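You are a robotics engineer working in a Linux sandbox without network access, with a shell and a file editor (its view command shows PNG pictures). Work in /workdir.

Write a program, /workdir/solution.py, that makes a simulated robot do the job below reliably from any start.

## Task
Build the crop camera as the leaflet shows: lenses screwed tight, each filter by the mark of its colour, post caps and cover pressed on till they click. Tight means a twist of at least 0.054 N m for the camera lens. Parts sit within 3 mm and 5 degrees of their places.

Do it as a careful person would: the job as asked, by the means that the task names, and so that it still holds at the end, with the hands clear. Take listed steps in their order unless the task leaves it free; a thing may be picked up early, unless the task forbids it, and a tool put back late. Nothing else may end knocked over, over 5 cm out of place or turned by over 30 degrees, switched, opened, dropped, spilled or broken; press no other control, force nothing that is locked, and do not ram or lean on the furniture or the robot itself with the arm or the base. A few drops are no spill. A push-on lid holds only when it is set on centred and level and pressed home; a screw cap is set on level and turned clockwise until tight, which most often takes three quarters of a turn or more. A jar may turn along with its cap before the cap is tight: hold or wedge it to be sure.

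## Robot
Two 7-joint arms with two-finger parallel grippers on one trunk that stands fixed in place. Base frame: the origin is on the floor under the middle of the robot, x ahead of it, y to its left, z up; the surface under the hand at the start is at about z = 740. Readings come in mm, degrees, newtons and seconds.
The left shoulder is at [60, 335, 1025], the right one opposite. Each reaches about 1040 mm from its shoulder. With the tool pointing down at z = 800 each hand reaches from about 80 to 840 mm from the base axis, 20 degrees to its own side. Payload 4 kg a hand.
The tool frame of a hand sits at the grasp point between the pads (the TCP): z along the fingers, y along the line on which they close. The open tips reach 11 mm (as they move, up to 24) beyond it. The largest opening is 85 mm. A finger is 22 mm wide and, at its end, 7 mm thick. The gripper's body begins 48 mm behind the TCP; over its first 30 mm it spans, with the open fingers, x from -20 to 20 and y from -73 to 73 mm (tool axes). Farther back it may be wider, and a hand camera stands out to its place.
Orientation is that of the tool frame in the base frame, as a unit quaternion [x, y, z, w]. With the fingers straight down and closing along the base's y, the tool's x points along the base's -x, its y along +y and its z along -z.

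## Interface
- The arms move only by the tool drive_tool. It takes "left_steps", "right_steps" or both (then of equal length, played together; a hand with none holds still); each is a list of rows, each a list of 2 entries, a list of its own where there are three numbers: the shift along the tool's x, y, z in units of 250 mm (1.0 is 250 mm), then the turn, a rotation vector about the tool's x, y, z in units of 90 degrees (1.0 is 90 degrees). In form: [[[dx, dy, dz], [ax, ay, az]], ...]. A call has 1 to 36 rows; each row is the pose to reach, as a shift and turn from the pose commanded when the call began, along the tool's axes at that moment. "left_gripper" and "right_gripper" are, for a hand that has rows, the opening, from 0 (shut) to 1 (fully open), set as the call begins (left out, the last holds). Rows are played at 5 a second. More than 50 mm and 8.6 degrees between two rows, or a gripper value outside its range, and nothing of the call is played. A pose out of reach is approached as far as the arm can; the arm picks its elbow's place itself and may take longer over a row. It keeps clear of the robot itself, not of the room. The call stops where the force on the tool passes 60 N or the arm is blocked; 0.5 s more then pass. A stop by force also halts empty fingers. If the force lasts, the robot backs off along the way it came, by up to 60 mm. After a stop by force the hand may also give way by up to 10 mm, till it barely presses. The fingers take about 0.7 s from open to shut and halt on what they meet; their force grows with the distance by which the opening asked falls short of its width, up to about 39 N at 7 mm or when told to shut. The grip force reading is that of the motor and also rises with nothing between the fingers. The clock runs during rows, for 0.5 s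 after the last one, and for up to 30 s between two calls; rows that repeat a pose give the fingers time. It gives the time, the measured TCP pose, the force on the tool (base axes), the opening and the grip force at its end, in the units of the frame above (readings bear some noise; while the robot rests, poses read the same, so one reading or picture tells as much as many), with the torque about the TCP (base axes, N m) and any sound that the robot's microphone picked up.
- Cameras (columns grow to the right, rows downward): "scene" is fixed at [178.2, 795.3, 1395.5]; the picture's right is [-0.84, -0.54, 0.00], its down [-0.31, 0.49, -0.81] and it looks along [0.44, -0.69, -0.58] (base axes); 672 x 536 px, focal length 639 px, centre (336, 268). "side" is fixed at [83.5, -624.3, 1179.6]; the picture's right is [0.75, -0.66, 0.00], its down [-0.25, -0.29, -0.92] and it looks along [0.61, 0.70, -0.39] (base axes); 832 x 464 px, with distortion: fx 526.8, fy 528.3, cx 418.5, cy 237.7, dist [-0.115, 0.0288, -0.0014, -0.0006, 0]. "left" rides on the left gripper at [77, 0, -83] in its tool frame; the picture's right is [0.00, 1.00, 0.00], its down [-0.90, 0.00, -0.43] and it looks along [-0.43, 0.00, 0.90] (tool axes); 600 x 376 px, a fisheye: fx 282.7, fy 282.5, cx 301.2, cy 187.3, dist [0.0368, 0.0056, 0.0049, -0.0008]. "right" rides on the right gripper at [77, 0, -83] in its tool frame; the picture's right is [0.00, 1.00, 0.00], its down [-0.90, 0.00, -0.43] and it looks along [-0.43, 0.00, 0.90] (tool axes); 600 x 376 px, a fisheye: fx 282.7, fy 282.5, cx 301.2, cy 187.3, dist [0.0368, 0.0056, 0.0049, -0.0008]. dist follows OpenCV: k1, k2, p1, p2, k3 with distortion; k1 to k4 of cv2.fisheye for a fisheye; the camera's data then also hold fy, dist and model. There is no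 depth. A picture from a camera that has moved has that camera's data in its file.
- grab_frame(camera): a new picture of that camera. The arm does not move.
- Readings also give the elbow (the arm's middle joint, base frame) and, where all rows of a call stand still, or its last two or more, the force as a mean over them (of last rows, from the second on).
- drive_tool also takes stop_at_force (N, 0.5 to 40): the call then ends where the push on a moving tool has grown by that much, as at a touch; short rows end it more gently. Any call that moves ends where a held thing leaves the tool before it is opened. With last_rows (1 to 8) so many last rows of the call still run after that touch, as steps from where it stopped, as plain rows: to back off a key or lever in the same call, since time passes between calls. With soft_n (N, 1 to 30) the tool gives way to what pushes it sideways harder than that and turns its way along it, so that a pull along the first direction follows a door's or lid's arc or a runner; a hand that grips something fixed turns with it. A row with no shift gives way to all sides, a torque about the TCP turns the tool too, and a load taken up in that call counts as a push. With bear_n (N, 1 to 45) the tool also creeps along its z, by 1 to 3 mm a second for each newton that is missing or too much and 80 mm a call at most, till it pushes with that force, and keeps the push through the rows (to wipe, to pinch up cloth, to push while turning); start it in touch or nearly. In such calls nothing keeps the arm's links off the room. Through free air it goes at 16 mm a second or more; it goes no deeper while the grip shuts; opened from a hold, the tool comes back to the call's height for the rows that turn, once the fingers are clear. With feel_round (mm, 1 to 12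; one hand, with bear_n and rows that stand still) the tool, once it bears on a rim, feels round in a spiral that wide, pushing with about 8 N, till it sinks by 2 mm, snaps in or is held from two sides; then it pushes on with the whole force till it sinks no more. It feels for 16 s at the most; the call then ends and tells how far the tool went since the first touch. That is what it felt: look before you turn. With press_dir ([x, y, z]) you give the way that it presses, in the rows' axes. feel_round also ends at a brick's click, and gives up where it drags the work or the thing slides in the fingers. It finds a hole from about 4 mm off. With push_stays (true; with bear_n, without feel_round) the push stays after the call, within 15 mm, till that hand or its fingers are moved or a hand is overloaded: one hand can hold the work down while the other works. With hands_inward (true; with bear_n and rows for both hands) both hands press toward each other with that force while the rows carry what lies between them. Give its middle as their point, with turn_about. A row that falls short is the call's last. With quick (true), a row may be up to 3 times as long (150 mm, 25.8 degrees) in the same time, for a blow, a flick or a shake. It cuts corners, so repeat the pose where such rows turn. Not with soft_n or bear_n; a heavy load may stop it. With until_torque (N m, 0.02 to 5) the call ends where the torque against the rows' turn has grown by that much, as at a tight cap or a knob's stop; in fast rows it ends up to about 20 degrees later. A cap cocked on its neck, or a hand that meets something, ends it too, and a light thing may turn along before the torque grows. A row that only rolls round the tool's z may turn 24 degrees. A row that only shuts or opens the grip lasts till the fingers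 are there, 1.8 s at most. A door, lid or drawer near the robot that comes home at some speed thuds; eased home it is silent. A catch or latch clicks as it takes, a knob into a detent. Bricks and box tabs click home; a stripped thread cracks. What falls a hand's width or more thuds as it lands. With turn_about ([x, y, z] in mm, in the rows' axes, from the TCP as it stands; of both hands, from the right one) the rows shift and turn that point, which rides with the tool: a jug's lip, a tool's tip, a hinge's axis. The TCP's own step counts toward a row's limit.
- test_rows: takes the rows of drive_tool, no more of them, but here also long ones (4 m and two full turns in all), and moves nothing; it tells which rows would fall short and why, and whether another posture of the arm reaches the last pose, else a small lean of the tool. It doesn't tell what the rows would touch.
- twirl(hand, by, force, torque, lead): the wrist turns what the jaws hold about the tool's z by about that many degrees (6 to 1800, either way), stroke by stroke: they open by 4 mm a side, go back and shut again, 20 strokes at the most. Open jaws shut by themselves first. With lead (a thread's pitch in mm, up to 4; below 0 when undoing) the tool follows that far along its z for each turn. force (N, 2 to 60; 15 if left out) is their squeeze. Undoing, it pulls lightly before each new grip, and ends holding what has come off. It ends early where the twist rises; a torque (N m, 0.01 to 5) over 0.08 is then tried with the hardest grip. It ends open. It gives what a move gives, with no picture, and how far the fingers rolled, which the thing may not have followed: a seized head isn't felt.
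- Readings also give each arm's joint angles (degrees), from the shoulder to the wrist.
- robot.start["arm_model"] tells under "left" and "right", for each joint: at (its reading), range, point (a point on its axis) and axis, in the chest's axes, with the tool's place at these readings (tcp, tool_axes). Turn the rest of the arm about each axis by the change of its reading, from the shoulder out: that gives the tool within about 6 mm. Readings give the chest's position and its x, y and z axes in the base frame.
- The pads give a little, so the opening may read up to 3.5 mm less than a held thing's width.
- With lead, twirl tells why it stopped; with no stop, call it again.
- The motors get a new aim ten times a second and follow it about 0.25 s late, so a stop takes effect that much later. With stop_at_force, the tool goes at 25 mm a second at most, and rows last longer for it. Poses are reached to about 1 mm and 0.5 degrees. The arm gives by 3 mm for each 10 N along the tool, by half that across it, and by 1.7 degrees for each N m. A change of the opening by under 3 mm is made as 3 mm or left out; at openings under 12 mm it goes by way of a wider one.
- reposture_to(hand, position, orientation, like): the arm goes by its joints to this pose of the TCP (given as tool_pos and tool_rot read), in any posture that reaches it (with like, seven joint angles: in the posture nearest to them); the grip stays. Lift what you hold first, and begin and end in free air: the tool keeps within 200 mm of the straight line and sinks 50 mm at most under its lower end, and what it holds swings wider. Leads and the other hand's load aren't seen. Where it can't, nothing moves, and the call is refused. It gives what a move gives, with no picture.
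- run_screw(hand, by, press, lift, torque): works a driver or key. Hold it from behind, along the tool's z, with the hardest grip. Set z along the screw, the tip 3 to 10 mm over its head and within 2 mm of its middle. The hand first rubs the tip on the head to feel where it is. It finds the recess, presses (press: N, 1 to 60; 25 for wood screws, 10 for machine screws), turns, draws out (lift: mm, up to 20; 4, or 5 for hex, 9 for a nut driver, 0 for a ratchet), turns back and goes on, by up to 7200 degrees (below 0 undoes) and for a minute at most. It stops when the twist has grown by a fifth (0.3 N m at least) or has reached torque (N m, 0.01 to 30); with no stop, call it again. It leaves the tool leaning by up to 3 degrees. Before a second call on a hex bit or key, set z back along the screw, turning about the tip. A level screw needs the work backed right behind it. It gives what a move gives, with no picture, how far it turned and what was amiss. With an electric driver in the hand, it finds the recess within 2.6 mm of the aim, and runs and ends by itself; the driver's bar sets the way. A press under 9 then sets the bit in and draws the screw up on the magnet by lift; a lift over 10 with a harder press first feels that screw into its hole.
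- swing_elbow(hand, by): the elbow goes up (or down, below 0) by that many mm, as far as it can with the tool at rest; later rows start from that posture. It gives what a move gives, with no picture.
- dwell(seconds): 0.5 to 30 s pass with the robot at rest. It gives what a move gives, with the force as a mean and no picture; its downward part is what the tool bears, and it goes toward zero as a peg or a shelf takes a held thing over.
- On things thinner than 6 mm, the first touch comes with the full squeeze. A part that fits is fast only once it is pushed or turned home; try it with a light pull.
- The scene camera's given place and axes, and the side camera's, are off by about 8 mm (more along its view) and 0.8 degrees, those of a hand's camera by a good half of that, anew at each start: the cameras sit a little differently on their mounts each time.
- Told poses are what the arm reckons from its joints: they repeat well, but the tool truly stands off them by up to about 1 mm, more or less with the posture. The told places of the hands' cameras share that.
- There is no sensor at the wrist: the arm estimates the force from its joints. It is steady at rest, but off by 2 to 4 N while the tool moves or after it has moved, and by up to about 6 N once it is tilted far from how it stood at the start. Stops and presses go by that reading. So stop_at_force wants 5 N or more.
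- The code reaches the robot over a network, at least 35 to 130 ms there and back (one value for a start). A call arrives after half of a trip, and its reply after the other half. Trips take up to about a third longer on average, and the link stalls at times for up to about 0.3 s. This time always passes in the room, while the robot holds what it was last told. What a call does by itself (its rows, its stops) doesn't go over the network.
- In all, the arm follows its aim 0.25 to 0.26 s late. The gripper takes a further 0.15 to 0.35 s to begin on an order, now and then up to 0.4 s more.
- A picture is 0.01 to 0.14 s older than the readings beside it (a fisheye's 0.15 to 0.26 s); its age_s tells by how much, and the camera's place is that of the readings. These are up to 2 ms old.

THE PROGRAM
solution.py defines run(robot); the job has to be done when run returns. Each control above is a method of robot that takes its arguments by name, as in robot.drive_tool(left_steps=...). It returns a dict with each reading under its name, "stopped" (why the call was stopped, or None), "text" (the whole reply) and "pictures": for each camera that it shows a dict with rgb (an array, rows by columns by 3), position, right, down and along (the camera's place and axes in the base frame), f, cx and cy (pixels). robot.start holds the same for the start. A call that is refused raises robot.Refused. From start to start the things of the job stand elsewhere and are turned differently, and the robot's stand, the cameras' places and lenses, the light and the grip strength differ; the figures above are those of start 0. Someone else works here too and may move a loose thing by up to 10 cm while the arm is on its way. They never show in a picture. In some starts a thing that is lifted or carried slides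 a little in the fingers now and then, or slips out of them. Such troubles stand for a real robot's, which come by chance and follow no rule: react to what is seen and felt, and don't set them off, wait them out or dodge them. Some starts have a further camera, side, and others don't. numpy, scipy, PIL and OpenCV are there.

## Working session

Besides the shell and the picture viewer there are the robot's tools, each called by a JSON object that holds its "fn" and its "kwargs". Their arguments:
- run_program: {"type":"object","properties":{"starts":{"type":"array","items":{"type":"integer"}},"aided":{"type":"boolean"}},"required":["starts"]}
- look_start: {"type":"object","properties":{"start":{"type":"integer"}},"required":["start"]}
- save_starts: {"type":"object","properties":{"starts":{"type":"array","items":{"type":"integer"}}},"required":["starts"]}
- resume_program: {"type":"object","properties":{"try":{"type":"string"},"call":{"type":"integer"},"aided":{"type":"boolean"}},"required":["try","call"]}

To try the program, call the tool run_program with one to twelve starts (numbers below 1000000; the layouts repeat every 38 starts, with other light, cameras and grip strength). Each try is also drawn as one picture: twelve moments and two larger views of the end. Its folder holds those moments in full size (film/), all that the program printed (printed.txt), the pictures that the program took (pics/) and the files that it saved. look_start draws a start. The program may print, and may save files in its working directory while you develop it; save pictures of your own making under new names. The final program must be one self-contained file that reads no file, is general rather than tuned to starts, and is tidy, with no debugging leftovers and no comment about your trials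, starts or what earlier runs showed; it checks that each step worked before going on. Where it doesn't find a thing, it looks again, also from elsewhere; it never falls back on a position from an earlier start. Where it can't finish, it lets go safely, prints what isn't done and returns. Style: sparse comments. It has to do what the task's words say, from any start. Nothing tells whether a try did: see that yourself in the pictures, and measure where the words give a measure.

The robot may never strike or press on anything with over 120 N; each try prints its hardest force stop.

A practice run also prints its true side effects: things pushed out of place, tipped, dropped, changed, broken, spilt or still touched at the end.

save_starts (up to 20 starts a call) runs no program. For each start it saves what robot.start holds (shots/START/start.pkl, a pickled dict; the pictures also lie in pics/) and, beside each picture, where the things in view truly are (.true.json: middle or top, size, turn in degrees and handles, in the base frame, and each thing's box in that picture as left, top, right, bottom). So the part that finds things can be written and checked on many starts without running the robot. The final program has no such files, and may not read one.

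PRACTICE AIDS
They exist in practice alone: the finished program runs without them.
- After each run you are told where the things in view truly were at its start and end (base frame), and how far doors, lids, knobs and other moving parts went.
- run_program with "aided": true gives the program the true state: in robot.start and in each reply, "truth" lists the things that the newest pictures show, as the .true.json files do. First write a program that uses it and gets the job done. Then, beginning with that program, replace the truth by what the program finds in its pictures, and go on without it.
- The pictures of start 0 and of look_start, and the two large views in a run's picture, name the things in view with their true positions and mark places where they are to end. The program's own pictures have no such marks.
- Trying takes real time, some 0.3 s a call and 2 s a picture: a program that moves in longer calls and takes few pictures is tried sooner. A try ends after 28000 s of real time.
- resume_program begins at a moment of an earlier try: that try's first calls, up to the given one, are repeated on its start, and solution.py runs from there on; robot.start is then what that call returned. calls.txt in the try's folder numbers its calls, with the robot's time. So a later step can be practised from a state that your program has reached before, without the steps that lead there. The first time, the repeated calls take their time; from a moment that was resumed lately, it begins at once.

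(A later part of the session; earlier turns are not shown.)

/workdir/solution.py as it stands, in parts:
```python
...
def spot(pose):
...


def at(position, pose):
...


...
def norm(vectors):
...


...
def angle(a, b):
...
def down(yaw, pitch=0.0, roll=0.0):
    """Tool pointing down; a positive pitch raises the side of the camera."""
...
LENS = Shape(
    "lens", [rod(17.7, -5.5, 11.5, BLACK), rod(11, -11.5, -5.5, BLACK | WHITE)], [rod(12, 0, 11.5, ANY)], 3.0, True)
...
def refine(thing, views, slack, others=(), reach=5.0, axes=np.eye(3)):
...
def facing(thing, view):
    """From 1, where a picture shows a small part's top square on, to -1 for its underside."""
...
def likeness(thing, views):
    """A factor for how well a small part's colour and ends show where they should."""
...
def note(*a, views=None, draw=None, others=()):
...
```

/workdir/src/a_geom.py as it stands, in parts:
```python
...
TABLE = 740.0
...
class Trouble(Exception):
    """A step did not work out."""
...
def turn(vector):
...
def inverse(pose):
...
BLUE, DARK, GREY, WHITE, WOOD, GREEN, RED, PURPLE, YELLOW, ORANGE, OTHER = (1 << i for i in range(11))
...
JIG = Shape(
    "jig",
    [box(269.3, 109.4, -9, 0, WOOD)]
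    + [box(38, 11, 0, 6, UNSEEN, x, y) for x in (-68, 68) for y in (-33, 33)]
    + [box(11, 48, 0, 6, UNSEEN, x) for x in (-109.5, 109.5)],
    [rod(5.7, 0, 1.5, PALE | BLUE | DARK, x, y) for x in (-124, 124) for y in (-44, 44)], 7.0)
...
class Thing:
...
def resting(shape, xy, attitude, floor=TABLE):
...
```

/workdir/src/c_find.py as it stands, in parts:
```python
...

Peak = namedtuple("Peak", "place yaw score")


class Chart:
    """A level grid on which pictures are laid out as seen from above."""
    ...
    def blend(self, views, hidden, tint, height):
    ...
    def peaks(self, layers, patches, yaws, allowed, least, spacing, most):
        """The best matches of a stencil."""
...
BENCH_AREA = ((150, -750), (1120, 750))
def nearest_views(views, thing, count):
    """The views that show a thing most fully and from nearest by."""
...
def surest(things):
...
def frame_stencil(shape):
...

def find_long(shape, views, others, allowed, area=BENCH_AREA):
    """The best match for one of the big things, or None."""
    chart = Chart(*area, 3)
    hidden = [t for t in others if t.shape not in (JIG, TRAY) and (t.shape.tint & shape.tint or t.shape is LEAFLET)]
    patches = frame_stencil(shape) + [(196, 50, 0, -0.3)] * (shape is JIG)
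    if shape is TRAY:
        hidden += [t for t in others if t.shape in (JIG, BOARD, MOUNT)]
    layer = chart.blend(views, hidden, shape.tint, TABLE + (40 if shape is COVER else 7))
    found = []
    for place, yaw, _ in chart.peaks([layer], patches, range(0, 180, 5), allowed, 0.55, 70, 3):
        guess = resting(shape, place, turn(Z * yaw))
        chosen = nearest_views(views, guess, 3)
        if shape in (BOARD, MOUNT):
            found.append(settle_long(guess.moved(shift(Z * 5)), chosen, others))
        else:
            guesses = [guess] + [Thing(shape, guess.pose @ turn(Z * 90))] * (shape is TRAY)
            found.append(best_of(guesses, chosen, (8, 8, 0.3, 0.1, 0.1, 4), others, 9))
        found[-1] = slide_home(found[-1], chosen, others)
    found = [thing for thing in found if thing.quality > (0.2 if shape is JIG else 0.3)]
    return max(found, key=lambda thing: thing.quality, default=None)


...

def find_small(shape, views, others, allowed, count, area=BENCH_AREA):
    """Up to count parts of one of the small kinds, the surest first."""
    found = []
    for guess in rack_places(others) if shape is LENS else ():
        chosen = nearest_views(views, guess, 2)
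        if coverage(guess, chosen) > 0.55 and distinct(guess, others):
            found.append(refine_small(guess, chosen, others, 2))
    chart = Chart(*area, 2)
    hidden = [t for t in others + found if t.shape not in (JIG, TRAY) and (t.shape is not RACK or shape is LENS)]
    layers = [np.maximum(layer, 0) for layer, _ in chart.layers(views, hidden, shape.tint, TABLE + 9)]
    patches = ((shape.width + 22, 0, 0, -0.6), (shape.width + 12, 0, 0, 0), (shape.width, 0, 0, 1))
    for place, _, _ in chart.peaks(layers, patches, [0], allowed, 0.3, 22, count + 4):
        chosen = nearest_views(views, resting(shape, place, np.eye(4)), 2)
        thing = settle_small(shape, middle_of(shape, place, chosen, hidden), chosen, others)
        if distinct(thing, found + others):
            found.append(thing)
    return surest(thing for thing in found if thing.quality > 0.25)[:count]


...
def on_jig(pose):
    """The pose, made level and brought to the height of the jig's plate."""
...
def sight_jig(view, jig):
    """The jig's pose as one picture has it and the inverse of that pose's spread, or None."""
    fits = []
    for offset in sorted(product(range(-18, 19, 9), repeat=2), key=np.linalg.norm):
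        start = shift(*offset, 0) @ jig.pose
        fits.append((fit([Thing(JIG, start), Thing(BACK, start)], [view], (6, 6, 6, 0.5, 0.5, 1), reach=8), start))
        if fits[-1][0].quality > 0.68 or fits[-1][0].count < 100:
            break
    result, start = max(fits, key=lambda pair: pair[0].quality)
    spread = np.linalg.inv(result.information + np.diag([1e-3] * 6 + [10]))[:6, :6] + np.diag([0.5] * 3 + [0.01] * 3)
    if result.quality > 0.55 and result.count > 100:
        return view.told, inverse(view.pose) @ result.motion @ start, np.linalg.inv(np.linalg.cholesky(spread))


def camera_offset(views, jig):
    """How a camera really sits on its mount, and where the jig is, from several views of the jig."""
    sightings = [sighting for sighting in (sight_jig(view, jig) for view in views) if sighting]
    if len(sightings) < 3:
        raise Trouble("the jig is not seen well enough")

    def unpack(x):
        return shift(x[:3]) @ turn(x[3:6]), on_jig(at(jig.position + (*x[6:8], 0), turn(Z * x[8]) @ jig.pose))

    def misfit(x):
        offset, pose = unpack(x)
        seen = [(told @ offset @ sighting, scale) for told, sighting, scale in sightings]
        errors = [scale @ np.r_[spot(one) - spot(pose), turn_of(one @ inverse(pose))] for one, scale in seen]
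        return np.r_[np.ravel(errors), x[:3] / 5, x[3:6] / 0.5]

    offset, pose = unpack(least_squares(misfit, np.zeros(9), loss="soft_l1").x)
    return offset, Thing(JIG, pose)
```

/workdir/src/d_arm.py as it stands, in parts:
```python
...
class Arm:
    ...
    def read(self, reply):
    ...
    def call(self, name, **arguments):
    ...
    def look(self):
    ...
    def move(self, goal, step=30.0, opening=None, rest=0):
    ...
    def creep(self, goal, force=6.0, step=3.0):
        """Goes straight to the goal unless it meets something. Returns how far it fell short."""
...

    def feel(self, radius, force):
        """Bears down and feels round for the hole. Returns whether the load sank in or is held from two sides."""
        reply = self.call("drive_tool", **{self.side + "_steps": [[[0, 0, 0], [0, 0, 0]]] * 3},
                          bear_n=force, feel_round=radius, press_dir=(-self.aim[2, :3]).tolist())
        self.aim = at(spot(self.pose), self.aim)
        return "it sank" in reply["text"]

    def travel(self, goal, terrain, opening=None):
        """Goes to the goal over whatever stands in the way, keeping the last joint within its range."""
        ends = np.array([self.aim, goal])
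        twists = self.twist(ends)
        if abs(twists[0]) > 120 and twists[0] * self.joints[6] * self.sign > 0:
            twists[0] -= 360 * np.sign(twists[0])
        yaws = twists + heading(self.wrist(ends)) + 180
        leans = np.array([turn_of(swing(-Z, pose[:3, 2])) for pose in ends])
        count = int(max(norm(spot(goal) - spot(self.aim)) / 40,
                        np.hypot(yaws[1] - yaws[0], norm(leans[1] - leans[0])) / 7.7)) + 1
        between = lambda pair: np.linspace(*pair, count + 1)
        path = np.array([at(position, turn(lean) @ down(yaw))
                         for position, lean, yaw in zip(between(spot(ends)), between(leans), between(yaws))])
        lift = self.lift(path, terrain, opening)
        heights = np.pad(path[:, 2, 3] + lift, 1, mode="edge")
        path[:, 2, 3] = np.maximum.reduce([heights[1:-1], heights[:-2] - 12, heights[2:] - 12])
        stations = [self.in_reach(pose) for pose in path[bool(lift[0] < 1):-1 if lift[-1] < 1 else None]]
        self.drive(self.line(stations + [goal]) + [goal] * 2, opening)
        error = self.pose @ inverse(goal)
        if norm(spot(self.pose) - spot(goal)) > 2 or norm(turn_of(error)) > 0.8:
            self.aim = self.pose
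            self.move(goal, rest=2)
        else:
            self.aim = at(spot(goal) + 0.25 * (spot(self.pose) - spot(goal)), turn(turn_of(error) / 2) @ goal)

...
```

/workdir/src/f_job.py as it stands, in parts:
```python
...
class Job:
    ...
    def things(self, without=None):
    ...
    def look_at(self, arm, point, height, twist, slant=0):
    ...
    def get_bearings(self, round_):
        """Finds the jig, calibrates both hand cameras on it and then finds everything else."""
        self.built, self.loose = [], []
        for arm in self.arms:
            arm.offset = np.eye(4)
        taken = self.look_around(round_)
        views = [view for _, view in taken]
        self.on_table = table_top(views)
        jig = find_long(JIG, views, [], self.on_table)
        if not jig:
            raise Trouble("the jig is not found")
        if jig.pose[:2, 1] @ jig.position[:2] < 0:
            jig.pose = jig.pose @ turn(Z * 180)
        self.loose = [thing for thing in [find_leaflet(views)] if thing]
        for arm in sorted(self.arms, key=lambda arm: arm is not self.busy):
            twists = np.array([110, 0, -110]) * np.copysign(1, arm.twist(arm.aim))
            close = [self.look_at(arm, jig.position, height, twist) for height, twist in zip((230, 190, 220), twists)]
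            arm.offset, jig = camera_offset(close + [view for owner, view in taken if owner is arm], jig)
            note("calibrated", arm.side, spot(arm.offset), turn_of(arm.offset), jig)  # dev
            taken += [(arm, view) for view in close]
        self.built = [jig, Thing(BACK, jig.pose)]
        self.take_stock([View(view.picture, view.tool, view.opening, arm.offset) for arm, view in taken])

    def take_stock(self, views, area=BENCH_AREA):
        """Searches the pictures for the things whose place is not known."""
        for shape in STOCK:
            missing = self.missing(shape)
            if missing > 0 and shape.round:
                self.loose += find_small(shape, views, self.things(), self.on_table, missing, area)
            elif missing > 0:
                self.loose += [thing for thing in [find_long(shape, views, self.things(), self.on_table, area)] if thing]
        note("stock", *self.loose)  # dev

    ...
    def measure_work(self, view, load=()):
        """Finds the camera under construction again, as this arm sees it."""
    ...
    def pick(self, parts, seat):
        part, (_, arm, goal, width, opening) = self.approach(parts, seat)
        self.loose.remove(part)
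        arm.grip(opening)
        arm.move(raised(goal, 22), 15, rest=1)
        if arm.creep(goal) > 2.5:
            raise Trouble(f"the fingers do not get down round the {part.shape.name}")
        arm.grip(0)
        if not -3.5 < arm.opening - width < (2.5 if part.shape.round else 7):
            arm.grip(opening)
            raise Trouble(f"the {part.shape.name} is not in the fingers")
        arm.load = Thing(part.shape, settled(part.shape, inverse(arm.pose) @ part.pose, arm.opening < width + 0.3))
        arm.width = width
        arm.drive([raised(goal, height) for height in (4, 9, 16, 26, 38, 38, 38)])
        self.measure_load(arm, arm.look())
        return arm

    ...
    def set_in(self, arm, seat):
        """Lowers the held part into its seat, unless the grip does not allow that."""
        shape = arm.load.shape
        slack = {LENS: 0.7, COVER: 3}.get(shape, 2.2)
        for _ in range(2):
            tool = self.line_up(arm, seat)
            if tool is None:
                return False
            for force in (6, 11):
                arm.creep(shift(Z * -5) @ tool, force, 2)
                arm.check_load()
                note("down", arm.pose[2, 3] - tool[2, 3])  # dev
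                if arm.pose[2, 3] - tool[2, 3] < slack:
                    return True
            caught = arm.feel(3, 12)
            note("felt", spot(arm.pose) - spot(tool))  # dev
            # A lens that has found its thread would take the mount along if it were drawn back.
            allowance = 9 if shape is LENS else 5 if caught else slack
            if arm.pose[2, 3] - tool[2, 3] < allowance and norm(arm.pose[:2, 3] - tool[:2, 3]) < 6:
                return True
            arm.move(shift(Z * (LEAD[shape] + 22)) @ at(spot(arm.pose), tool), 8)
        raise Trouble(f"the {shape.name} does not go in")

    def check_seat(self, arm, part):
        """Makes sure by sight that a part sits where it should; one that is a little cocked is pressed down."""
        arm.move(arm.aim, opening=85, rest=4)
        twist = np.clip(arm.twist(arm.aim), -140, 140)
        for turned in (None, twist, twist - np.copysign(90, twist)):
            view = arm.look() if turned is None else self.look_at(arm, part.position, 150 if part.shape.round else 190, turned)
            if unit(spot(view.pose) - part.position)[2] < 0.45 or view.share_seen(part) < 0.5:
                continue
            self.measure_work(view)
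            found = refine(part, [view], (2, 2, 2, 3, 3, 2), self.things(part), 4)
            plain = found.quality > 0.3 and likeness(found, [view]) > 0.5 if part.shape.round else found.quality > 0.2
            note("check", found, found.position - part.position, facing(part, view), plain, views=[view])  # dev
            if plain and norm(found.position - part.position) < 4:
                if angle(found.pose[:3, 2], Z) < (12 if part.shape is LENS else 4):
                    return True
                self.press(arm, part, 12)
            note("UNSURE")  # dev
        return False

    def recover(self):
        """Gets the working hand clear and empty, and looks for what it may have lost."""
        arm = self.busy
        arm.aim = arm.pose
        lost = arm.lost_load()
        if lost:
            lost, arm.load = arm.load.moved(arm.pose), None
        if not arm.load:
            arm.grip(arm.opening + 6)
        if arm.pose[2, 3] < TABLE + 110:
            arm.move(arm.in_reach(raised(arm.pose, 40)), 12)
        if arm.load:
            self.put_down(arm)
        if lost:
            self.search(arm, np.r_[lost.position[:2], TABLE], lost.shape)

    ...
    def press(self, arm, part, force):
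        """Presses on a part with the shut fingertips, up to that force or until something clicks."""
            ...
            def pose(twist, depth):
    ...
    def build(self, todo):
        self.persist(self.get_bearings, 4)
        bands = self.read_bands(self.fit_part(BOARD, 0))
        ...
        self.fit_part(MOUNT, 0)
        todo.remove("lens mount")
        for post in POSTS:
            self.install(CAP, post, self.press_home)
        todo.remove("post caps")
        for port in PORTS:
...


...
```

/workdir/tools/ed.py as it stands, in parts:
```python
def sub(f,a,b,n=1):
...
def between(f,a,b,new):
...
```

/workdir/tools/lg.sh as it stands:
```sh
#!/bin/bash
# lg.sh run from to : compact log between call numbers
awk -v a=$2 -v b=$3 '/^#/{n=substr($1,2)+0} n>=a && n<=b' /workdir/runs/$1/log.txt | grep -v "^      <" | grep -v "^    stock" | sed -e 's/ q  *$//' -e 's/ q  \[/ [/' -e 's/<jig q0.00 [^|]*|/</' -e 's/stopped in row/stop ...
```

```bash
cd /workdir; export OMP_NUM_THREADS=1 OPENBLAS_NUM_THREADS=1; cat > /tmp/e.py <<'EOF'
exec(open('tools/ed.py').read())
C='c_find.py'
sub(C,'''    patches = frame_stencil(shape) + [(196, 50, 0, -0.3)] * (shape is JIG)
''','')
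sub(C,'chart.peaks([layer], patches, range(0, 180, 5), allowed, 0.55, 70, 3)','chart.peaks([layer], frame_stencil(shape), range(0, 180, 5), allowed, 0.55, 70, 3)')
sub(C,'''    found = [thing for thing in found if thing.quality > (0.2 if shape is JIG else 0.3)]
    return max(found, key=lambda thing: thing.quality, default=None)
''','''    return surest(thing for thing in found if thing.quality > 0.3)[:1]
''')
sub(C,'"""The best match for one of the big things, or None."""','"""The best match, if any, for one of the big things."""')
sub(C,'def find_long(shape, views, others, allowed, area=BENCH_AREA)','def find_long(shape, views, others, allowed, area)')
sub(C,'def find_small(shape, views, others, allowed, count, area=BENCH_AREA)','def find_small(shape, views, others, allowed, count, area)')
sub('f_job.py','self.loose += [thing for thing in [find_long(shape, views, self.things(), self.on_table, area)] if thing]','self.loose += find_long(shape, views, self.things(), self.on_table, area)')
sub(C,'''def camera_offset(''','''def find_jig(views, allowed):
    """Roughly where the jig is, from cameras that are not yet calibrated."""
    chart = Chart(*BENCH_AREA, 3)
    layer, patches = chart.blend(views, (), WOOD, TABLE + 7), frame_stencil(JIG) + [(196, 50, 0, -0.3)]
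    for place, yaw, _ in chart.peaks([layer], patches, range(0, 180, 5), allowed, 0.45, 40, 4):
        guess = resting(JIG, place, turn(Z * (yaw + 180 * (turn(Z * yaw)[:2, 1] @ place < 0))))
        for sighting in filter(None, (sight_jig(view, guess) for view in nearest_views(views, guess, 3))):
            return Thing(JIG, on_jig(sighting.camera @ sighting.pose))
    raise Trouble("the jig is not found")


def camera_offset(''')
sub(C,'Peak = namedtuple("Peak", "place yaw score")\n','Peak = namedtuple("Peak", "place yaw score")\nSighting = namedtuple("Sighting", "camera pose weights")\n')
sub(C,'''    """The jig's pose as one picture has it and the inverse of that pose's spread, or None."""''','''    """The jig's pose in the frame of a camera, or None if the picture does not show it well."""''')
sub(C,'''        return view.told, inverse(view.pose) @ result.motion @ start, np.linalg.inv(np.linalg.cholesky(spread))''','''        return Sighting(view.told, inverse(view.pose) @ result.motion @ start, inverse(np.linalg.cholesky(spread)))''')
between('f_job.py','        jig = find_long(JIG','        self.loose = [thing for thing in [find_leaflet','        jig = find_jig(views, self.on_table)\n')
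EOF
python3 /tmp/e.py; python3 tools/build.py; sed -i 's/^FIND=.*/def FIND(views):\n    try: return find_jig(views,table_top(views))\n    except Trouble: return None/' tools/bj.py; python3 tools/bj.py; bash tools/lg.sh 022_start58 430 442 170;  bash tools/lg.sh 022_start71 146 157 170 | grep -v work; bash tools/lg.sh 022_start60 162 170 170
```

```text
2031 lines
52 22s q [0. 0. 0. 0.] err [3.6 6.8 8.4]
22s56:0 e9 a0.1 q0.00; 21s36:0 e9 a0.3 q0.00; 22s79:0 e8 a0.1 q0.00; 19s26:0 e8 a0.7 q0.00; 21s28:0 e8 a0.1 q0.00; 20s22:0 e8 a0.0 q0.00; 18s33:0 e8 a0.1 q0.00; 21s23:0 e8 a0.1 q0.00
18s0:0 e1 a0.1 q0.00; 18s15:0 e5 a0.3 q0.00; 18s21:0 e4 a0.3 q0.00; 18s3:0 e1 a0.0 q0.00; 18s33:0 e8 a0.1 q0.00; 18s4:0 e4 a0.1 q0.00; 19s12:0 e5 a0.3 q0.00; 19s13:0 e2 a0.1 q0.00
#431 808s r press/travel 3 [610.8,19.3,840.4 yaw -130 tilt 1 roll 1] F -1,-2,1 op 0.0 q 23,61,-28,50,26,75,4 e1232  
#432 810s r travel/move 3 [610.4,19.4,841.6 yaw -131 tilt 0 roll 0] F -1,-1,-2 op 0.0   
#433 812s r press/creep 14 [609.9,19.1,828.8 yaw -131 tilt 0 roll 0] F -2,-2,2 op 0.0   ['stop 10: force']
#434 813s r press/move 4 [610.2,19.1,828.6 yaw -131 tilt 0 roll 0] F -3,-2,6 op 0.0   
#435 815s r press/move 4 [610.6,18.7,828.4 yaw -131 tilt 0 roll 0] F -4,-4,11 op 0.0   
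#436 816s r press/move 4 [610.8,18.6,828.3 yaw -131 tilt 0 roll 0] F -5,-5,15 op 0.0   
#437 817s r press/move 4 [610.2,20.0,846.5 yaw -131 tilt 0 roll 0] F -2,-1,-1 op 0.0   
    UNSURE 
#438 819s r look_at/travel 4 [574.1,-23.6,842.1 yaw -131 tilt 14 roll -0] F -1,2,0 op 84.7 q 7,48,-38,85,35,44,-5 e1306  
    work 0.55 608 < ERR 0.5,0.0,0.0 t0 y-90> 
    work 0.52 482 < ERR 0.6,0.1,0.0 t0 y-90> 
    check <red filter q0.52 613.2,21.5,792.6 t1 y-139 | ERR 1.2,0.5,-2.4 t20 y-13> 2.61,2.41,1.61 1.00 True S85
    plan 0 4.38 right [353.7,-359.9,766.9 yaw -180 tilt 8 roll -0] 
#440 822s r look_at/travel 13 [315.7,-360.1,808.5 yaw 179 tilt 5 roll -1] F -1,0,-0 op 84.7 q -28,27,-27,134,23,28,-18 e1401  
    update <purple filter q0.75 354.9,-359.5,745.9 t0 y37 | ERR -0.1,-0.5,-0.1 t0 y-6> S86
    evidence 0.76 
    plan 0 4.52 right [351.8,-359.5,767.3 yaw -180 tilt 8 roll -0] 
#442 824s r approach/travel 3 [350.9,-358.8,799.8 yaw 180 tilt 8 roll 0] F -4,-0,0 op 84.7 q -24,32,-25,126,24,35,-19 e1383  
    update <purple filter q0.81 354.8,-359.4,745.9 t0 y21 | ERR -0.2,-0.4,-0.1 t0 y-6> S87
    evidence 0.83 
#147 264s r press/travel 4 [708.1,54.9,841.0 yaw -100 tilt 6 roll 5] F -2,-4,2 op 0.0 q 29,75,-17,12,17,86,47 e1132  
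#148 268s r press/creep 14 [708.0,54.6,821.1 yaw -101 tilt 6 roll 5] F -0,-2,0 op 0.0   ['stop 14: force']
#149 269s r press/move 4 [708.0,54.8,821.1 yaw -101 tilt 6 roll 5] F -1,-2,5 op 0.0   
#150 270s r press/move 4 [708.0,54.8,821.0 yaw -101 tilt 6 roll 5] F -2,-3,8 op 0.0   
#151 272s r press/move 4 [708.0,54.8,821.0 yaw -101 tilt 7 roll 5] F -4,-4,12 op 0.0   
#152 273s r press/move 5 [707.6,55.1,845.2 yaw -100 tilt 6 roll 5] F 1,-3,-0 op 0.0   
    UNSURE 
#153 275s r look_at/travel 4 [700.3,1.2,836.4 yaw -101 tilt 14 roll 0] F 0,-4,1 op 85.1 q 15,64,-24,42,10,67,52 e1208  
    check <lens q0.69 710.5,56.8,783.4 t0 y147 | ERR -0.5,-0.2,-1.6 t0 y-60> 0.51,0.14,-2.12 1.00 True S43
#155 280s r park/travel 17 [381.2,-450.6,1000.0 yaw -143 tilt 0 roll 0] F -1,-2,3 op 85.1 q -30,8,-11,107,2,65,56 e1441  
#156 284s l attempt/travel 16 [708.9,56.3,840.0 yaw -103 tilt 0 roll -0] F -0,1,-0 op 50.4 q 25,69,12,27,-11,86,-96 e1177  
#162 301s l look_at/travel 8 [560.6,-129.4,799.3 yaw -150 tilt 14 roll -0] F 1,-1,-1 op 85.2 q 53,62,12,51,3,64,-79 e1221  
    update <lens q0.80 610.6,-102.9,754.2 t0 y38 | ERR 0.6,0.1,0.2 t0 y-90> S52
    evidence 0.80 
    plan 0 3.12 left [610.6,-102.9,776.8 yaw -135 tilt 0 roll 0] 
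#164 304s l approach/travel 5 [610.5,-102.2,808.0 yaw -135 tilt 0 roll -0] F 1,1,-0 op 85.2 q 40,68,7,33,-7,79,-81 e1178  
    update <lens q0.80 610.6,-102.9,754.4 t0 y44 | ERR 0.6,0.1,0.4 t0 y-90> S53
    evidence 0.79 
#166 305s l pick/grip 1 [610.4,-102.3,808.1 yaw -135 tilt 0 roll -0] F 1,1,-0 op 28.1   
#167 306s l pick/move 2 [610.4,-102.7,799.1 yaw -135 tilt 0 roll -0] F 1,-0,-2 op 28.1   
#168 308s l pick/creep 8 [610.3,-102.2,782.5 yaw -135 tilt 0 roll -0] F 0,-1,2 op 28.1   ['stop 8: force']
    TROUBLE the fingers do not get down round the lens 
#169 309s l recover/grip 1 [610.3,-102.2,782.4 yaw -135 tilt 0 roll -0] F 0,-1,2 op 34.0   
#170 311s l recover/move 4 [610.1,-102.2,821.8 yaw -135 tilt 0 roll -0] F -1,-0,-2 op 34.0   
```

```bash
cd /workdir; export OMP_NUM_THREADS=1 OPENBLAS_NUM_THREADS=1; bash tools/lg.sh 022_start58 414 431 170 | grep -v work; grep -h "^    check" runs/022*/log.txt runs/021*/log.txt | sed -e 's/lens mount/mount/; s/post cap/cap/; s/[a-z]* filter/filter/' | awk '{split($11,d,","); n=sqrt(d[1]^2+d[2]^2+d[3]^2); h=sqrt(d[1]^2+d[2]^2); if(n>2.2) print $2,$3,$5,"true",$10,"err",$9,"off",$12,$NF}' | head -5;  grep -h "^    check" runs/022*/log.txt runs/021*/log.txt | sed -e 's/lens mount/mount/; s/post cap/cap/; s/[a-z]* filter/filter/' | awk '{split($12,d,","); n=sqrt(d[1]^2+d[2]^2+d[3]^2); if(n>2.2||substr($10,2)+0>5) print $2,$3,$5,"true",$10,"err",$9,"off",$12,$NF}' | sort; python3 tools/dr.py 022_start58 4 380 82:load 83:load 84:check 85:check
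```

```text
#414 777s r pick/move 2 [482.9,-190.3,788.4 yaw -150 tilt 0 roll 0] F -1,-1,0 op 35.5   
#415 779s r pick/creep 8 [483.5,-190.3,766.6 yaw -150 tilt 0 roll 0] F 0,-0,2 op 35.5   
#416 780s r pick/grip 1 [483.4,-190.3,766.4 yaw -150 tilt 0 roll 0] F -0,-0,1 op 24.9   
#417 782s r bring/pick 7 [483.3,-190.0,804.4 yaw -150 tilt 0 roll 0] F -2,0,-2 op 24.9   
    load <red filter q0.80 482.6,-190.6,783.7 t0 y5 | ERR -0.4,-0.6,-0.3 t0 y-30> change -0.74,0.14,0.14 S81
    goal 1.23 [610.7,18.8,811.7 yaw -130 tilt 0 roll -0] 
#419 784s r line_up/travel 9 [611.2,18.2,843.4 yaw -131 tilt 0 roll -0] F -2,-1,1 op 24.9 q 22,61,-29,50,26,75,5 e1234  
    load <red filter q0.69 610.5,17.2,822.5 t0 y-179 | ERR -0.5,-0.8,-0.5 t0 y-11> change -0.12,0.02,0.16 S82
#421 786s r line_up/move 4 [611.1,18.8,827.2 yaw -131 tilt 0 roll -0] F -2,-1,1 op 24.9   
    load <red filter q0.75 610.4,17.8,806.2 t0 y-178 | ERR -0.6,-0.2,-0.8 t0 y-11> change 0.02,0.02,0.08 S83
#423 788s r line_up/move 3 [611.1,18.7,824.8 yaw -131 tilt 0 roll -0] F -3,1,1 op 24.9   
#424 789s r set_in/creep 10 [610.8,18.7,819.0 yaw -131 tilt 0 roll -0] F -1,-1,1 op 24.9   ['stop 7: force']
    down 7.05 
#425 792s r set_in/creep 7 [612.2,20.3,814.9 yaw -131 tilt 0 roll -0] F -1,-1,2 op 24.9   ['stop 7: force']
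    down 2.95 
#426 801s r set_in/feel 3 [612.5,22.7,814.9 yaw -130 tilt 1 roll 1] F -1,-1,0 op 24.9   ['the right tool went since the first touch: [0.6, 2.4, 0.0]', 'stop 3: it sank an
    felt 1.78,3.35,2.95 
#427 802s r let_go/grip 1 [612.6,22.6,815.0 yaw -130 tilt 1 roll 1] F -1,-1,0 op 31.9   
#428 804s r bring/let_go 5 [612.9,23.7,859.5 yaw -130 tilt 1 roll 1] F -2,-2,0 op 31.9   
#429 806s r check_seat/move 5 [613.0,23.4,859.6 yaw -130 tilt 1 roll 1] F -1,-2,0 op 84.7   
    check <red filter q0.50 611.9,21.1,793.3 t8 y-134 | ERR -0.1,0.1,-1.7 t21 y-13> 1.68,2.21,2.33 0.87 True S84
#431 808s r press/travel 3 [610.8,19.3,840.4 yaw -130 tilt 1 roll 1] F -1,-2,1 op 0.0 q 23,61,-28,50,26,75,4 e1232  
<cover q0.58 t2 true t1 err -0.8,8.0,2.4 off 0.13,3.21,1.95 S125
<filter q0.50 t8 true t21 err -0.1,0.1,-1.7 off 1.68,2.21,2.33 S84
<filter q0.52 t1 true t20 err 1.2,0.5,-2.4 off 2.61,2.41,1.61 S85
<filter q0.76 t3 true t0 err 0.0,-1.7,-2.6 off -0.29,-0.18,-2.56 S86
<lens q0.00 t9 true t180 err 0.3,-0.5,-1.8 off 0.48,-0.27,0.68 S68
<lens q0.26 t5 true t0 err -2.2,-3.0,-0.4 off -0.97,-2.02,-0.93 S67
<lens q0.31 t1 true t180 err 1.3,-0.2,-4.0 off 0.61,-1.05,-1.55 S69
<lens q0.53 t2 true t0 err -0.6,-1.1,1.6 off -0.32,-1.40,-1.93 S58
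<lens q0.66 t8 true t0 err 0.4,0.7,-1.0 off 0.94,1.64,-1.54 S65
<lens q0.81 t0 true t0 err -0.3,0.8,-1.7 off 0.17,-0.06,-2.24 S70
<mount q0.37 t1 true t180 err -0.1,0.2,-0.5 off 0.29,-0.46,-0.55 S29
<mount q0.47 t1 true t0 err 0.2,0.8,-2.1 off -0.07,1.01,-2.12 S24
```

View /workdir/v/a.png

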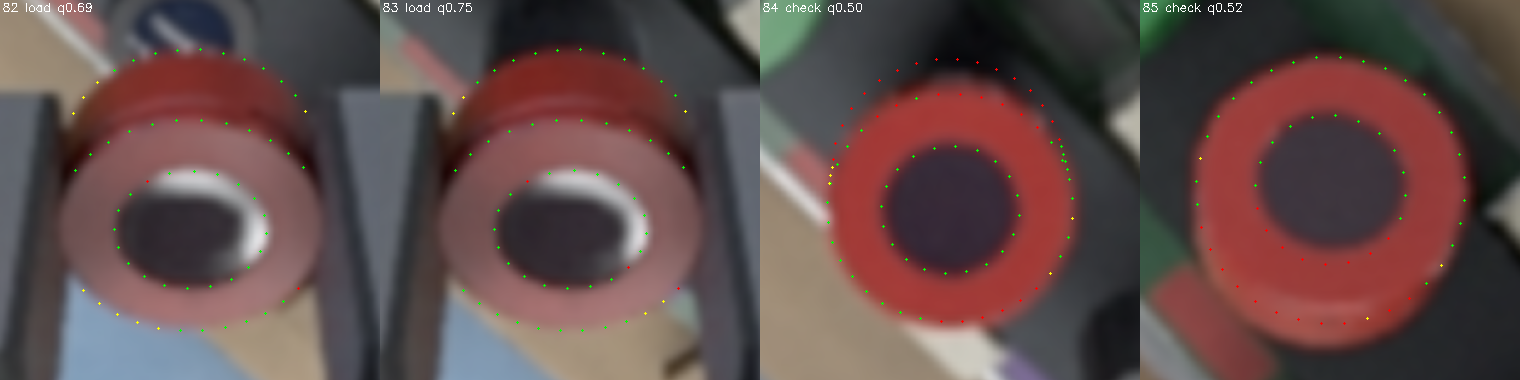

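```bash
cd /workdir; for d in runs/02*; do awk -v r=${d#runs/0} '/^    load </{p=$0; sub(/^[^<]*</,"",p); sub(/ q[0-9].*/,"",p); e=$0; sub(/.*ERR /,"",e); sub(/ y.*/,"",e); t=$0; sub(/ \|.*/,"",t); sub(/^.* q[0-9.]* /,"",t); sub(/ .*/,"",t)} /^    down /{s=s" "$2} /^    felt /{s=s" felt "$2} /^    check </{if(s!=""){c=$0; sub(/.*ERR [^ ]* /,"",c); sub(/ .*/,"",c); n=split(s,a," "); tot[p~/filter/?"filter":p]++; if(n>1) print r,p,"err",e,":",s,"->",c}; s=""}' $d/log.txt; done | sed -e 's/_start/s/; s/[a-z]* filter/filter/; s/lens mount/mount/; s/post cap/cap/' | sort -k2,2 -s | cut -c1-150
```

```text
21s32 board err -0.4,0.1,-0.5 t0 :  6.73 6.33 felt -18.95,-0.69,5.73 -0.20 -> t0
20s1 cap err 0.9,0.5,-1.0 t0 :  7.36 7.36 felt -6.87,10.78,-1.94 -> t90
20s1 cap err -1.0,-0.1,-0.1 t1 :  8.04 7.94 felt -1.23,11.09,0.54 -> t90
20s1 cap err -0.4,3.4,0.6 t90 :  9.08 8.88 felt 5.68,-4.96,-0.32 -> t92
20s2 cap err 7.0,-4.9,-46.1 t3 :  4.83 4.83 felt 0.68,0.74,4.73 4.73 4.73 felt 1.35,1.09,5.03 4.53 4.63 felt -3.09,-7.04,-0.57 -> t180
20s2 cap err 0.1,-0.6,-1.5 t87 :  7.22 7.22 felt 13.18,8.36,-1.48 -> t87
21s25 cap err -0.2,0.7,-0.4 t1 :  7.52 7.52 felt -2.03,0.61,0.42 -> t0
21s30 cap err -0.3,-0.6,-0.0 t1 :  6.18 -0.12 -> t0
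22s81 cap err 0.0,-0.7,-0.8 t0 :  5.17 -0.63 -> t0
20s10 cover err 1.6,-0.2,-1.6 t6 :  6.20 -4.00 -> t0
20s11 cover err -0.1,-1.2,1.3 t0 :  7.56 7.56 felt -0.48,1.16,6.46 0.31 -> t0
20s14 cover err -0.6,-0.3,0.2 t0 :  8.08 -0.12 -> t0
21s31 cover err 1.8,-0.3,1.3 t6 :  4.90 4.40 felt 1.98,0.28,0.50 -> t0
21s32 cover err -0.0,3.7,-3.4 t4 :  22.19 14.39 felt 0.74,0.48,-0.51 -> t1
21s35 cover err -1.6,0.4,0.0 t6 :  18.82 -2.08 -> t0
22s58 cover err -0.6,-0.1,1.2 t0 :  4.49 4.49 felt -2.00,-5.10,1.39 -> t1
20s10 filter err -0.7,0.4,-1.3 t1 :  7.04 6.54 felt -2.75,-0.73,-2.06 -> t0
20s10 filter err -0.0,0.3,-0.2 t0 :  7.50 7.30 felt 0.55,-0.30,-0.90 -> t0
20s11 filter err 0.6,0.4,0.0 t0 :  7.15 -0.65 -> t0
20s14 filter err -1.4,0.3,-0.8 t1 :  7.55 -1.55 -> t0
20s14 filter err -0.0,-0.0,0.7 t0 :  9.30 9.20 felt 0.19,-2.83,-0.00 -> t0
20s14 filter err -0.1,-0.4,1.0 t0 :  9.37 9.37 felt 4.46,-0.96,0.17 -> t0
20s2 filter err 0.2,-0.8,-0.9 t0 :  6.64 -1.26 -> t0
20s2 filter err 0.6,0.4,-0.4 t0 :  3.14 -1.16 -> t0
20s5 filter err 0.3,0.9,-0.6 t0 :  7.28 0.48 -> t0
20s5 filter err -0.1,0.8,-1.1 t0 :  6.79 -0.71 -> t0
20s5 filter err -0.4,0.4,-0.2 t0 :  7.20 -0.40 -> t0
20s8 filter err -0.6,-0.9,-0.2 t1 :  6.86 6.86 felt -2.38,-0.14,-0.94 -> t0
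20s8 filter err 0.1,-0.5,-0.8 t0 :  6.47 -1.43 -> t0
21s23 filter err 0.2,0.1,-0.9 t0 :  6.37 -1.03 -> t0
21s23 filter err 0.5,-0.8,-0.4 t0 :  7.03 -0.97 -> t0
21s24 filter err -1.0,-0.0,-0.4 t0 :  6.91 -0.99 -> t0
21s24 filter err -0.9,0.4,-0.5 t0 :  7.15 -0.95 -> t0
21s25 filter err -1.1,0.5,-1.0 t0 :  6.97 -1.23 -> t0
21s25 filter err -0.9,0.5,-0.9 t1 :  7.12 -0.88 -> t0
21s27 filter err -0.9,-0.9,-0.4 t1 :  6.52 -0.58 -> t0
21s28 filter err 0.5,-0.8,-0.4 t0 :  6.66 -1.04 -> t0
21s30 filter err -0.7,0.4,-0.9 t0 :  7.25 7.05 felt -2.75,-0.48,-0.85 -> t0
21s30 filter err -0.5,0.5,-0.7 t0 :  7.85 6.75 felt 1.28,2.52,-1.25 -> t0
21s31 filter err 0.1,-0.5,-0.4 t0 :  8.01 -0.09 -> t0
21s31 filter err -0.2,-1.1,-0.3 t0 :  7.93 5.03 felt -0.78,0.93,-1.37 -> t0
21s31 filter err 0.0,-1.1,-0.3 t0 :  7.51 -1.59 -> t0
21s32 filter err -0.2,-1.0,-1.1 t0 :  6.60 -1.80 -> t0
21s32 filter err -1.2,-1.2,-0.8 t0 :  6.79 3.49 felt -0.69,0.27,-1.61 -> t0
21s34 filter err 0.8,0.2,-1.2 t0 :  7.29 6.89 felt -0.42,-0.65,-1.51 -> t0
21s34 filter err -0.1,-1.2,-1.3 t0 :  6.32 -1.18 -> t0
21s34 filter err 0.8,-1.5,-1.2 t0 :  5.98 -1.22 -> t0
21s35 filter err 0.1,-0.8,-1.8 t0 :  6.15 -1.75 -> t0
21s35 filter err -0.4,1.0,-0.7 t0 :  7.34 -1.06 -> t0
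21s36 filter err -0.0,-0.6,-0.9 t0 :  7.41 7.01 felt 0.19,-1.40,-0.79 -> t0
21s36 filter err 0.5,0.2,-1.3 t0 :  7.07 -1.33 -> t0
21s37 filter err 0.1,-0.3,-1.3 t0 :  8.24 -0.96 -> t0
22s56 filter err -0.1,0.3,-1.5 t1 :  6.90 7.00 felt -2.27,0.55,-0.80 -> t0
22s56 filter err -0.0,-0.8,-0.6 t1 :  7.15 6.95 felt -0.73,-0.13,-1.15 -> t0
22s56 filter err 0.5,-0.6,-0.8 t0 :  7.24 -1.46 -> t0
22s56 filter err 0.5,1.0,-1.1 t0 :  6.44 -1.26 -> t0
22s58 filter err -0.6,-0.2,-0.8 t0 :  7.05 2.95 felt 1.78,3.35,2.95 -> t21
22s58 filter err -0.3,-1.0,-0.8 t0 :  8.02 6.12 felt -2.19,-0.68,-1.28 -> t0
22s59 filter err -0.7,-1.1,-0.8 t1 :  6.40 -1.00 -> t0
22s59 filter err -0.1,0.3,-0.7 t0 :  6.40 -1.00 -> t0
22s60 filter err 1.5,-0.9,-0.8 t1 :  7.21 7.11 felt -1.91,-0.98,-0.79 -> t0
22s70 filter err 0.3,-0.6,-1.5 t0 :  6.19 -1.51 -> t0
22s70 filter err 0.5,-0.5,-1.3 t0 :  6.32 6.22 felt 0.82,0.00,-1.68 -> t0
22s71 filter err -0.5,-1.6,-0.5 t0 :  6.62 -0.88 -> t0
22s78 filter err -0.6,0.6,-0.8 t0 :  6.69 -0.91 -> t0
22s80 filter err 0.7,-0.0,-0.8 t0 :  8.12 8.02 felt 0.57,0.38,-0.98 -> t0
22s80 filter err 0.5,-1.2,-1.6 t1 :  5.93 -1.37 -> t0
22s81 filter err 0.4,1.1,-0.5 t0 :  7.24 -1.36 -> t0
20s10 lens err -0.6,4.1,0.0 t1 :  3.12 2.92 felt -1.09,3.26,-0.18 -> t0
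20s10 lens err 0.5,3.1,-0.2 t0 :  2.60 2.40 felt -1.50,2.20,-0.80 -> t0
20s14 lens err -0.3,0.3,-1.3 t1 :  1.86 1.66 felt 3.10,0.71,-1.54 -> t0
20s14 lens err 0.5,-0.7,-0.9 t0 :  1.97 1.87 felt -0.43,-0.88,-0.93 -> t0
20s14 lens err 3.7,2.5,5.8 t0 :  8.13 8.13 felt 7.20,-0.28,5.53 8.03 8.23 felt 6.08,-0.68,4.93 -> t0
20s14 lens err 0.2,0.3,-0.2 t1 :  2.16 1.96 felt 2.07,1.45,-1.04 -> t0
20s2 lens err 2.5,2.4,0.1 t1 :  2.65 2.55 felt 1.57,2.26,-0.65 -> t0
20s2 lens err -0.6,-0.6,-0.2 t1 :  2.44 -0.56 -> t0
20s22 lens err -0.8,1.4,-0.8 t1 :  1.37 1.07 felt -1.15,0.33,0.87 7.42 7.02 felt -3.12,1.48,6.32 6.75 6.55 felt 1.40,3.91,3.45 6.14 6.14 felt -1.38,-5
20s33 lens err 0.1,-0.8,-0.5 t0 :  1.81 1.81 felt -0.87,0.69,-0.99 -> t0
20s33 lens err 0.2,-1.2,-1.3 t0 :  0.95 -1.15 -> t0
20s5 lens err 0.2,-0.3,-1.8 t1 :  1.46 1.56 felt 0.55,0.10,-1.94 -> t0
21s28 lens err 2.1,1.8,-0.3 t1 :  2.69 2.49 felt 1.58,1.76,-0.61 -> t0
21s30 lens err -0.3,2.1,-0.4 t1 :  2.55 2.35 felt -0.47,1.57,-0.75 -> t0
21s31 lens err 0.1,2.0,-0.5 t0 :  1.67 1.57 felt -0.88,1.53,-1.23 -> t0
21s36 lens err -0.5,0.2,-0.2 t1 :  2.03 -0.87 -> t0
21s37 lens err -0.0,0.2,-0.9 t0 :  1.83 1.73 felt -0.63,-0.09,-1.87 -> t0
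22s58 lens err -0.6,1.2,-0.5 t0 :  2.32 2.32 felt -2.36,0.36,-0.98 -> t0
22s71 lens err 0.2,0.6,-1.0 t0 :  1.94 1.44 felt -0.09,-0.11,-0.96 -> t0
22s78 lens err -0.2,0.7,0.0 t0 :  2.20 2.20 felt -0.54,0.79,-0.50 -> t0
22s78 lens err -0.8,1.7,-0.2 t0 :  2.76 2.66 felt -1.85,1.20,-1.44 -> t0
20s1 mount err 0.2,-0.3,8.3 t8 :  19.32 16.12 felt 1.39,1.21,15.92 21.22 18.42 felt 7.44,-0.68,2.82 -> t13
```

```bash
cd /workdir; export OMP_NUM_THREADS=1 OPENBLAS_NUM_THREADS=1; cat > /tmp/e.py <<'EOF'
exec(open('tools/ed.py').read())
J='f_job.py'
sub(J,'caught = arm.feel(3, 12)','arm.feel(3, 12)')
sub(J,'allowance = 9 if shape is LENS else 5 if caught else slack','allowance = 9 if shape is LENS else slack')
between('d_arm.py','    def feel(','    def travel(','''    def feel(self, radius, force):
        """Bears down and feels round for the hole."""
        self.call("drive_tool", **{self.side + "_steps": [[[0, 0, 0], [0, 0, 0]]] * 3},
                  bear_n=force, feel_round=radius, press_dir=(-self.aim[2, :3]).tolist())
        self.aim = at(spot(self.pose), self.aim)

''')
sub(J,'        if arm.creep(goal) > 2.5:\n','        if all(arm.creep(goal) > 2.5 for _ in range(2)):\n')
between(J,'    def check_seat','    def recover','''    def check_seat(self, arm, part):
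        """Makes sure by sight that a part sits where it should; one that is a little cocked is pressed down."""
        shape, twist = part.shape, np.clip(arm.twist(arm.aim), -140, 140)
        arm.move(arm.aim, opening=85, rest=4)
        for turned in (None, twist, twist - np.copysign(90, twist)):
            view = arm.look() if turned is None else self.look_at(arm, part.position, 140 + shape.length / 4, turned)
            if facing(part, view) < 0.45:
                continue
            self.measure_work(view)
            found = refine(part, [view], (2, 2, 2, 3, 3, 2), self.things(part), 4)
            error = found.position - part.position
            seen = found.quality > 0.3 and likeness(found, [view]) > 0.5 if shape.round else found.quality > 0.2
            note("check", found, error, facing(part, view), seen, views=[view])  # dev
            if seen and norm(error) < 4.5:
                if norm(error[:2]) < 2.5 and angle(found.pose[:3, 2], Z) < (12 if shape is LENS else 4):
                    return True
                self.press(arm, part, 12)
            note("UNSURE")  # dev
        return False

''')
EOF
python3 /tmp/e.py; python3 tools/build.py final; python3 -m pyflakes solution.py 2>&1 | head -3; awk 'length>120{print FILENAME":"NR": "length}' solution.py; cat > tools/lint.py <<'EOF'
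import ast,re,collections
s=open('/workdir/solution.py').read();t=ast.parse(s)
names=collections.Counter(re.findall(r'[A-Za-z_]\w*',s))
for n in ast.walk(t):
    if isinstance(n,(ast.FunctionDef,ast.ClassDef)) and names[n.name]<2 and n.name not in('run',): print('unused def',n.name)
    if isinstance(n,ast.alias) and names[n.asname or n.name]<2: print('unused import',n.name)
for n in t.body:
    if isinstance(n,ast.Assign):
        for x in ast.walk(n):
            if isinstance(x,ast.Name) and isinstance(x.ctx,ast.Store) and names[x.id]<2: print('unused const',x.id)
for f in ast.walk(t):
    if isinstance(f,ast.FunctionDef):
        loads={x.id for x in ast.walk(f) if isinstance(x,ast.Name) and isinstance(x.ctx,ast.Load)}
        st={x.id for x in ast.walk(f) if isinstance(x,ast.Name) and isinstance(x.ctx,ast.Store)}|{a.arg for a in f.args.args}
        u=st-loads-{'_','self'}
        if u: print('unused in',f.name,u)
EOF
python3 tools/lint.py; grep -n "note(\|# dev" solution.py
```

```text
1855 lines
python3.13: No module named pyflakes
solution.py:709: 121
solution.py:714: 121
solution.py:787: 127
solution.py:816: 126
solution.py:949: 124
solution.py:1059: 124
solution.py:1204: 121
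solution.py:1316: 122
solution.py:1412: 122
solution.py:1562: 123
solution.py:1767: 129
unused in choose {'cost'}
unused in attempt {'round_'}
unused in attempt {'round_'}
unused in attempt {'round_'}
```

```bash
cd /workdir; for n in 709 714 787 816 949 1059 1204 1316 1412 1562 1767; do sed -n "${n}p" solution.py; done
```

```text
        found.quality *= np.clip((9.5 - found.overlap([other for other in others if not other.shape.round])) / 8, 0.6, 1)
    return [Thing(LENS, rack.pose @ shift(hole, 0, 4.5)) for rack in things if rack.shape is RACK for hole in RACK_HOLES]
    return surest(thing for thing in found if thing.quality > (0.5 if shape is LENS else 0.42) and distinct(thing, others))[:1]
        slid = best_of([guess.moved(shift(Z * -drop)) for drop in (0, 4, 8)], [view], (0.3, 0.3, 3, 0.2, 0.2, 0.2), others, 3)
            form = cv2.getStructuringElement(cv2.MORPH_ELLIPSE if 1 < margin < 5 else cv2.MORPH_RECT, (2 * margin + 1,) * 2)
        pose = self.in_reach(self.leaning(at(point + sight * height / sight[2] - spot(attitude @ CAMERA), attitude), point))
    return found + [Hold(part.pose @ shift(0, y, 6) @ turn(Z * 90), patch((-2, 2), (-2, 0, 2), 18), 18, 5, (0, 180), [0])
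                + np.degrees(np.arcsin(abs(poses[:, 2, 1]))) / 10 + askew / 3 + np.tile(abs(slips[:, 0]), len(keys)) / 12)
        twist = min((along - 180, along, along + 180), key=lambda turned: abs(turned - twist) + 999 * (abs(turned) > 140))
            cost, goal = choose_goal(arm, arm.load.shape, arm.load.pose, arm.width, goals, terrain, arm.aim, leeway=leeway)
                tip = apply(self.frame, inverse(self.frame)[:3] @ lens.pose[:, 3] * (1, 1, 0)) + Z * (SEATS[LENS][0] + 2 - depth)
```

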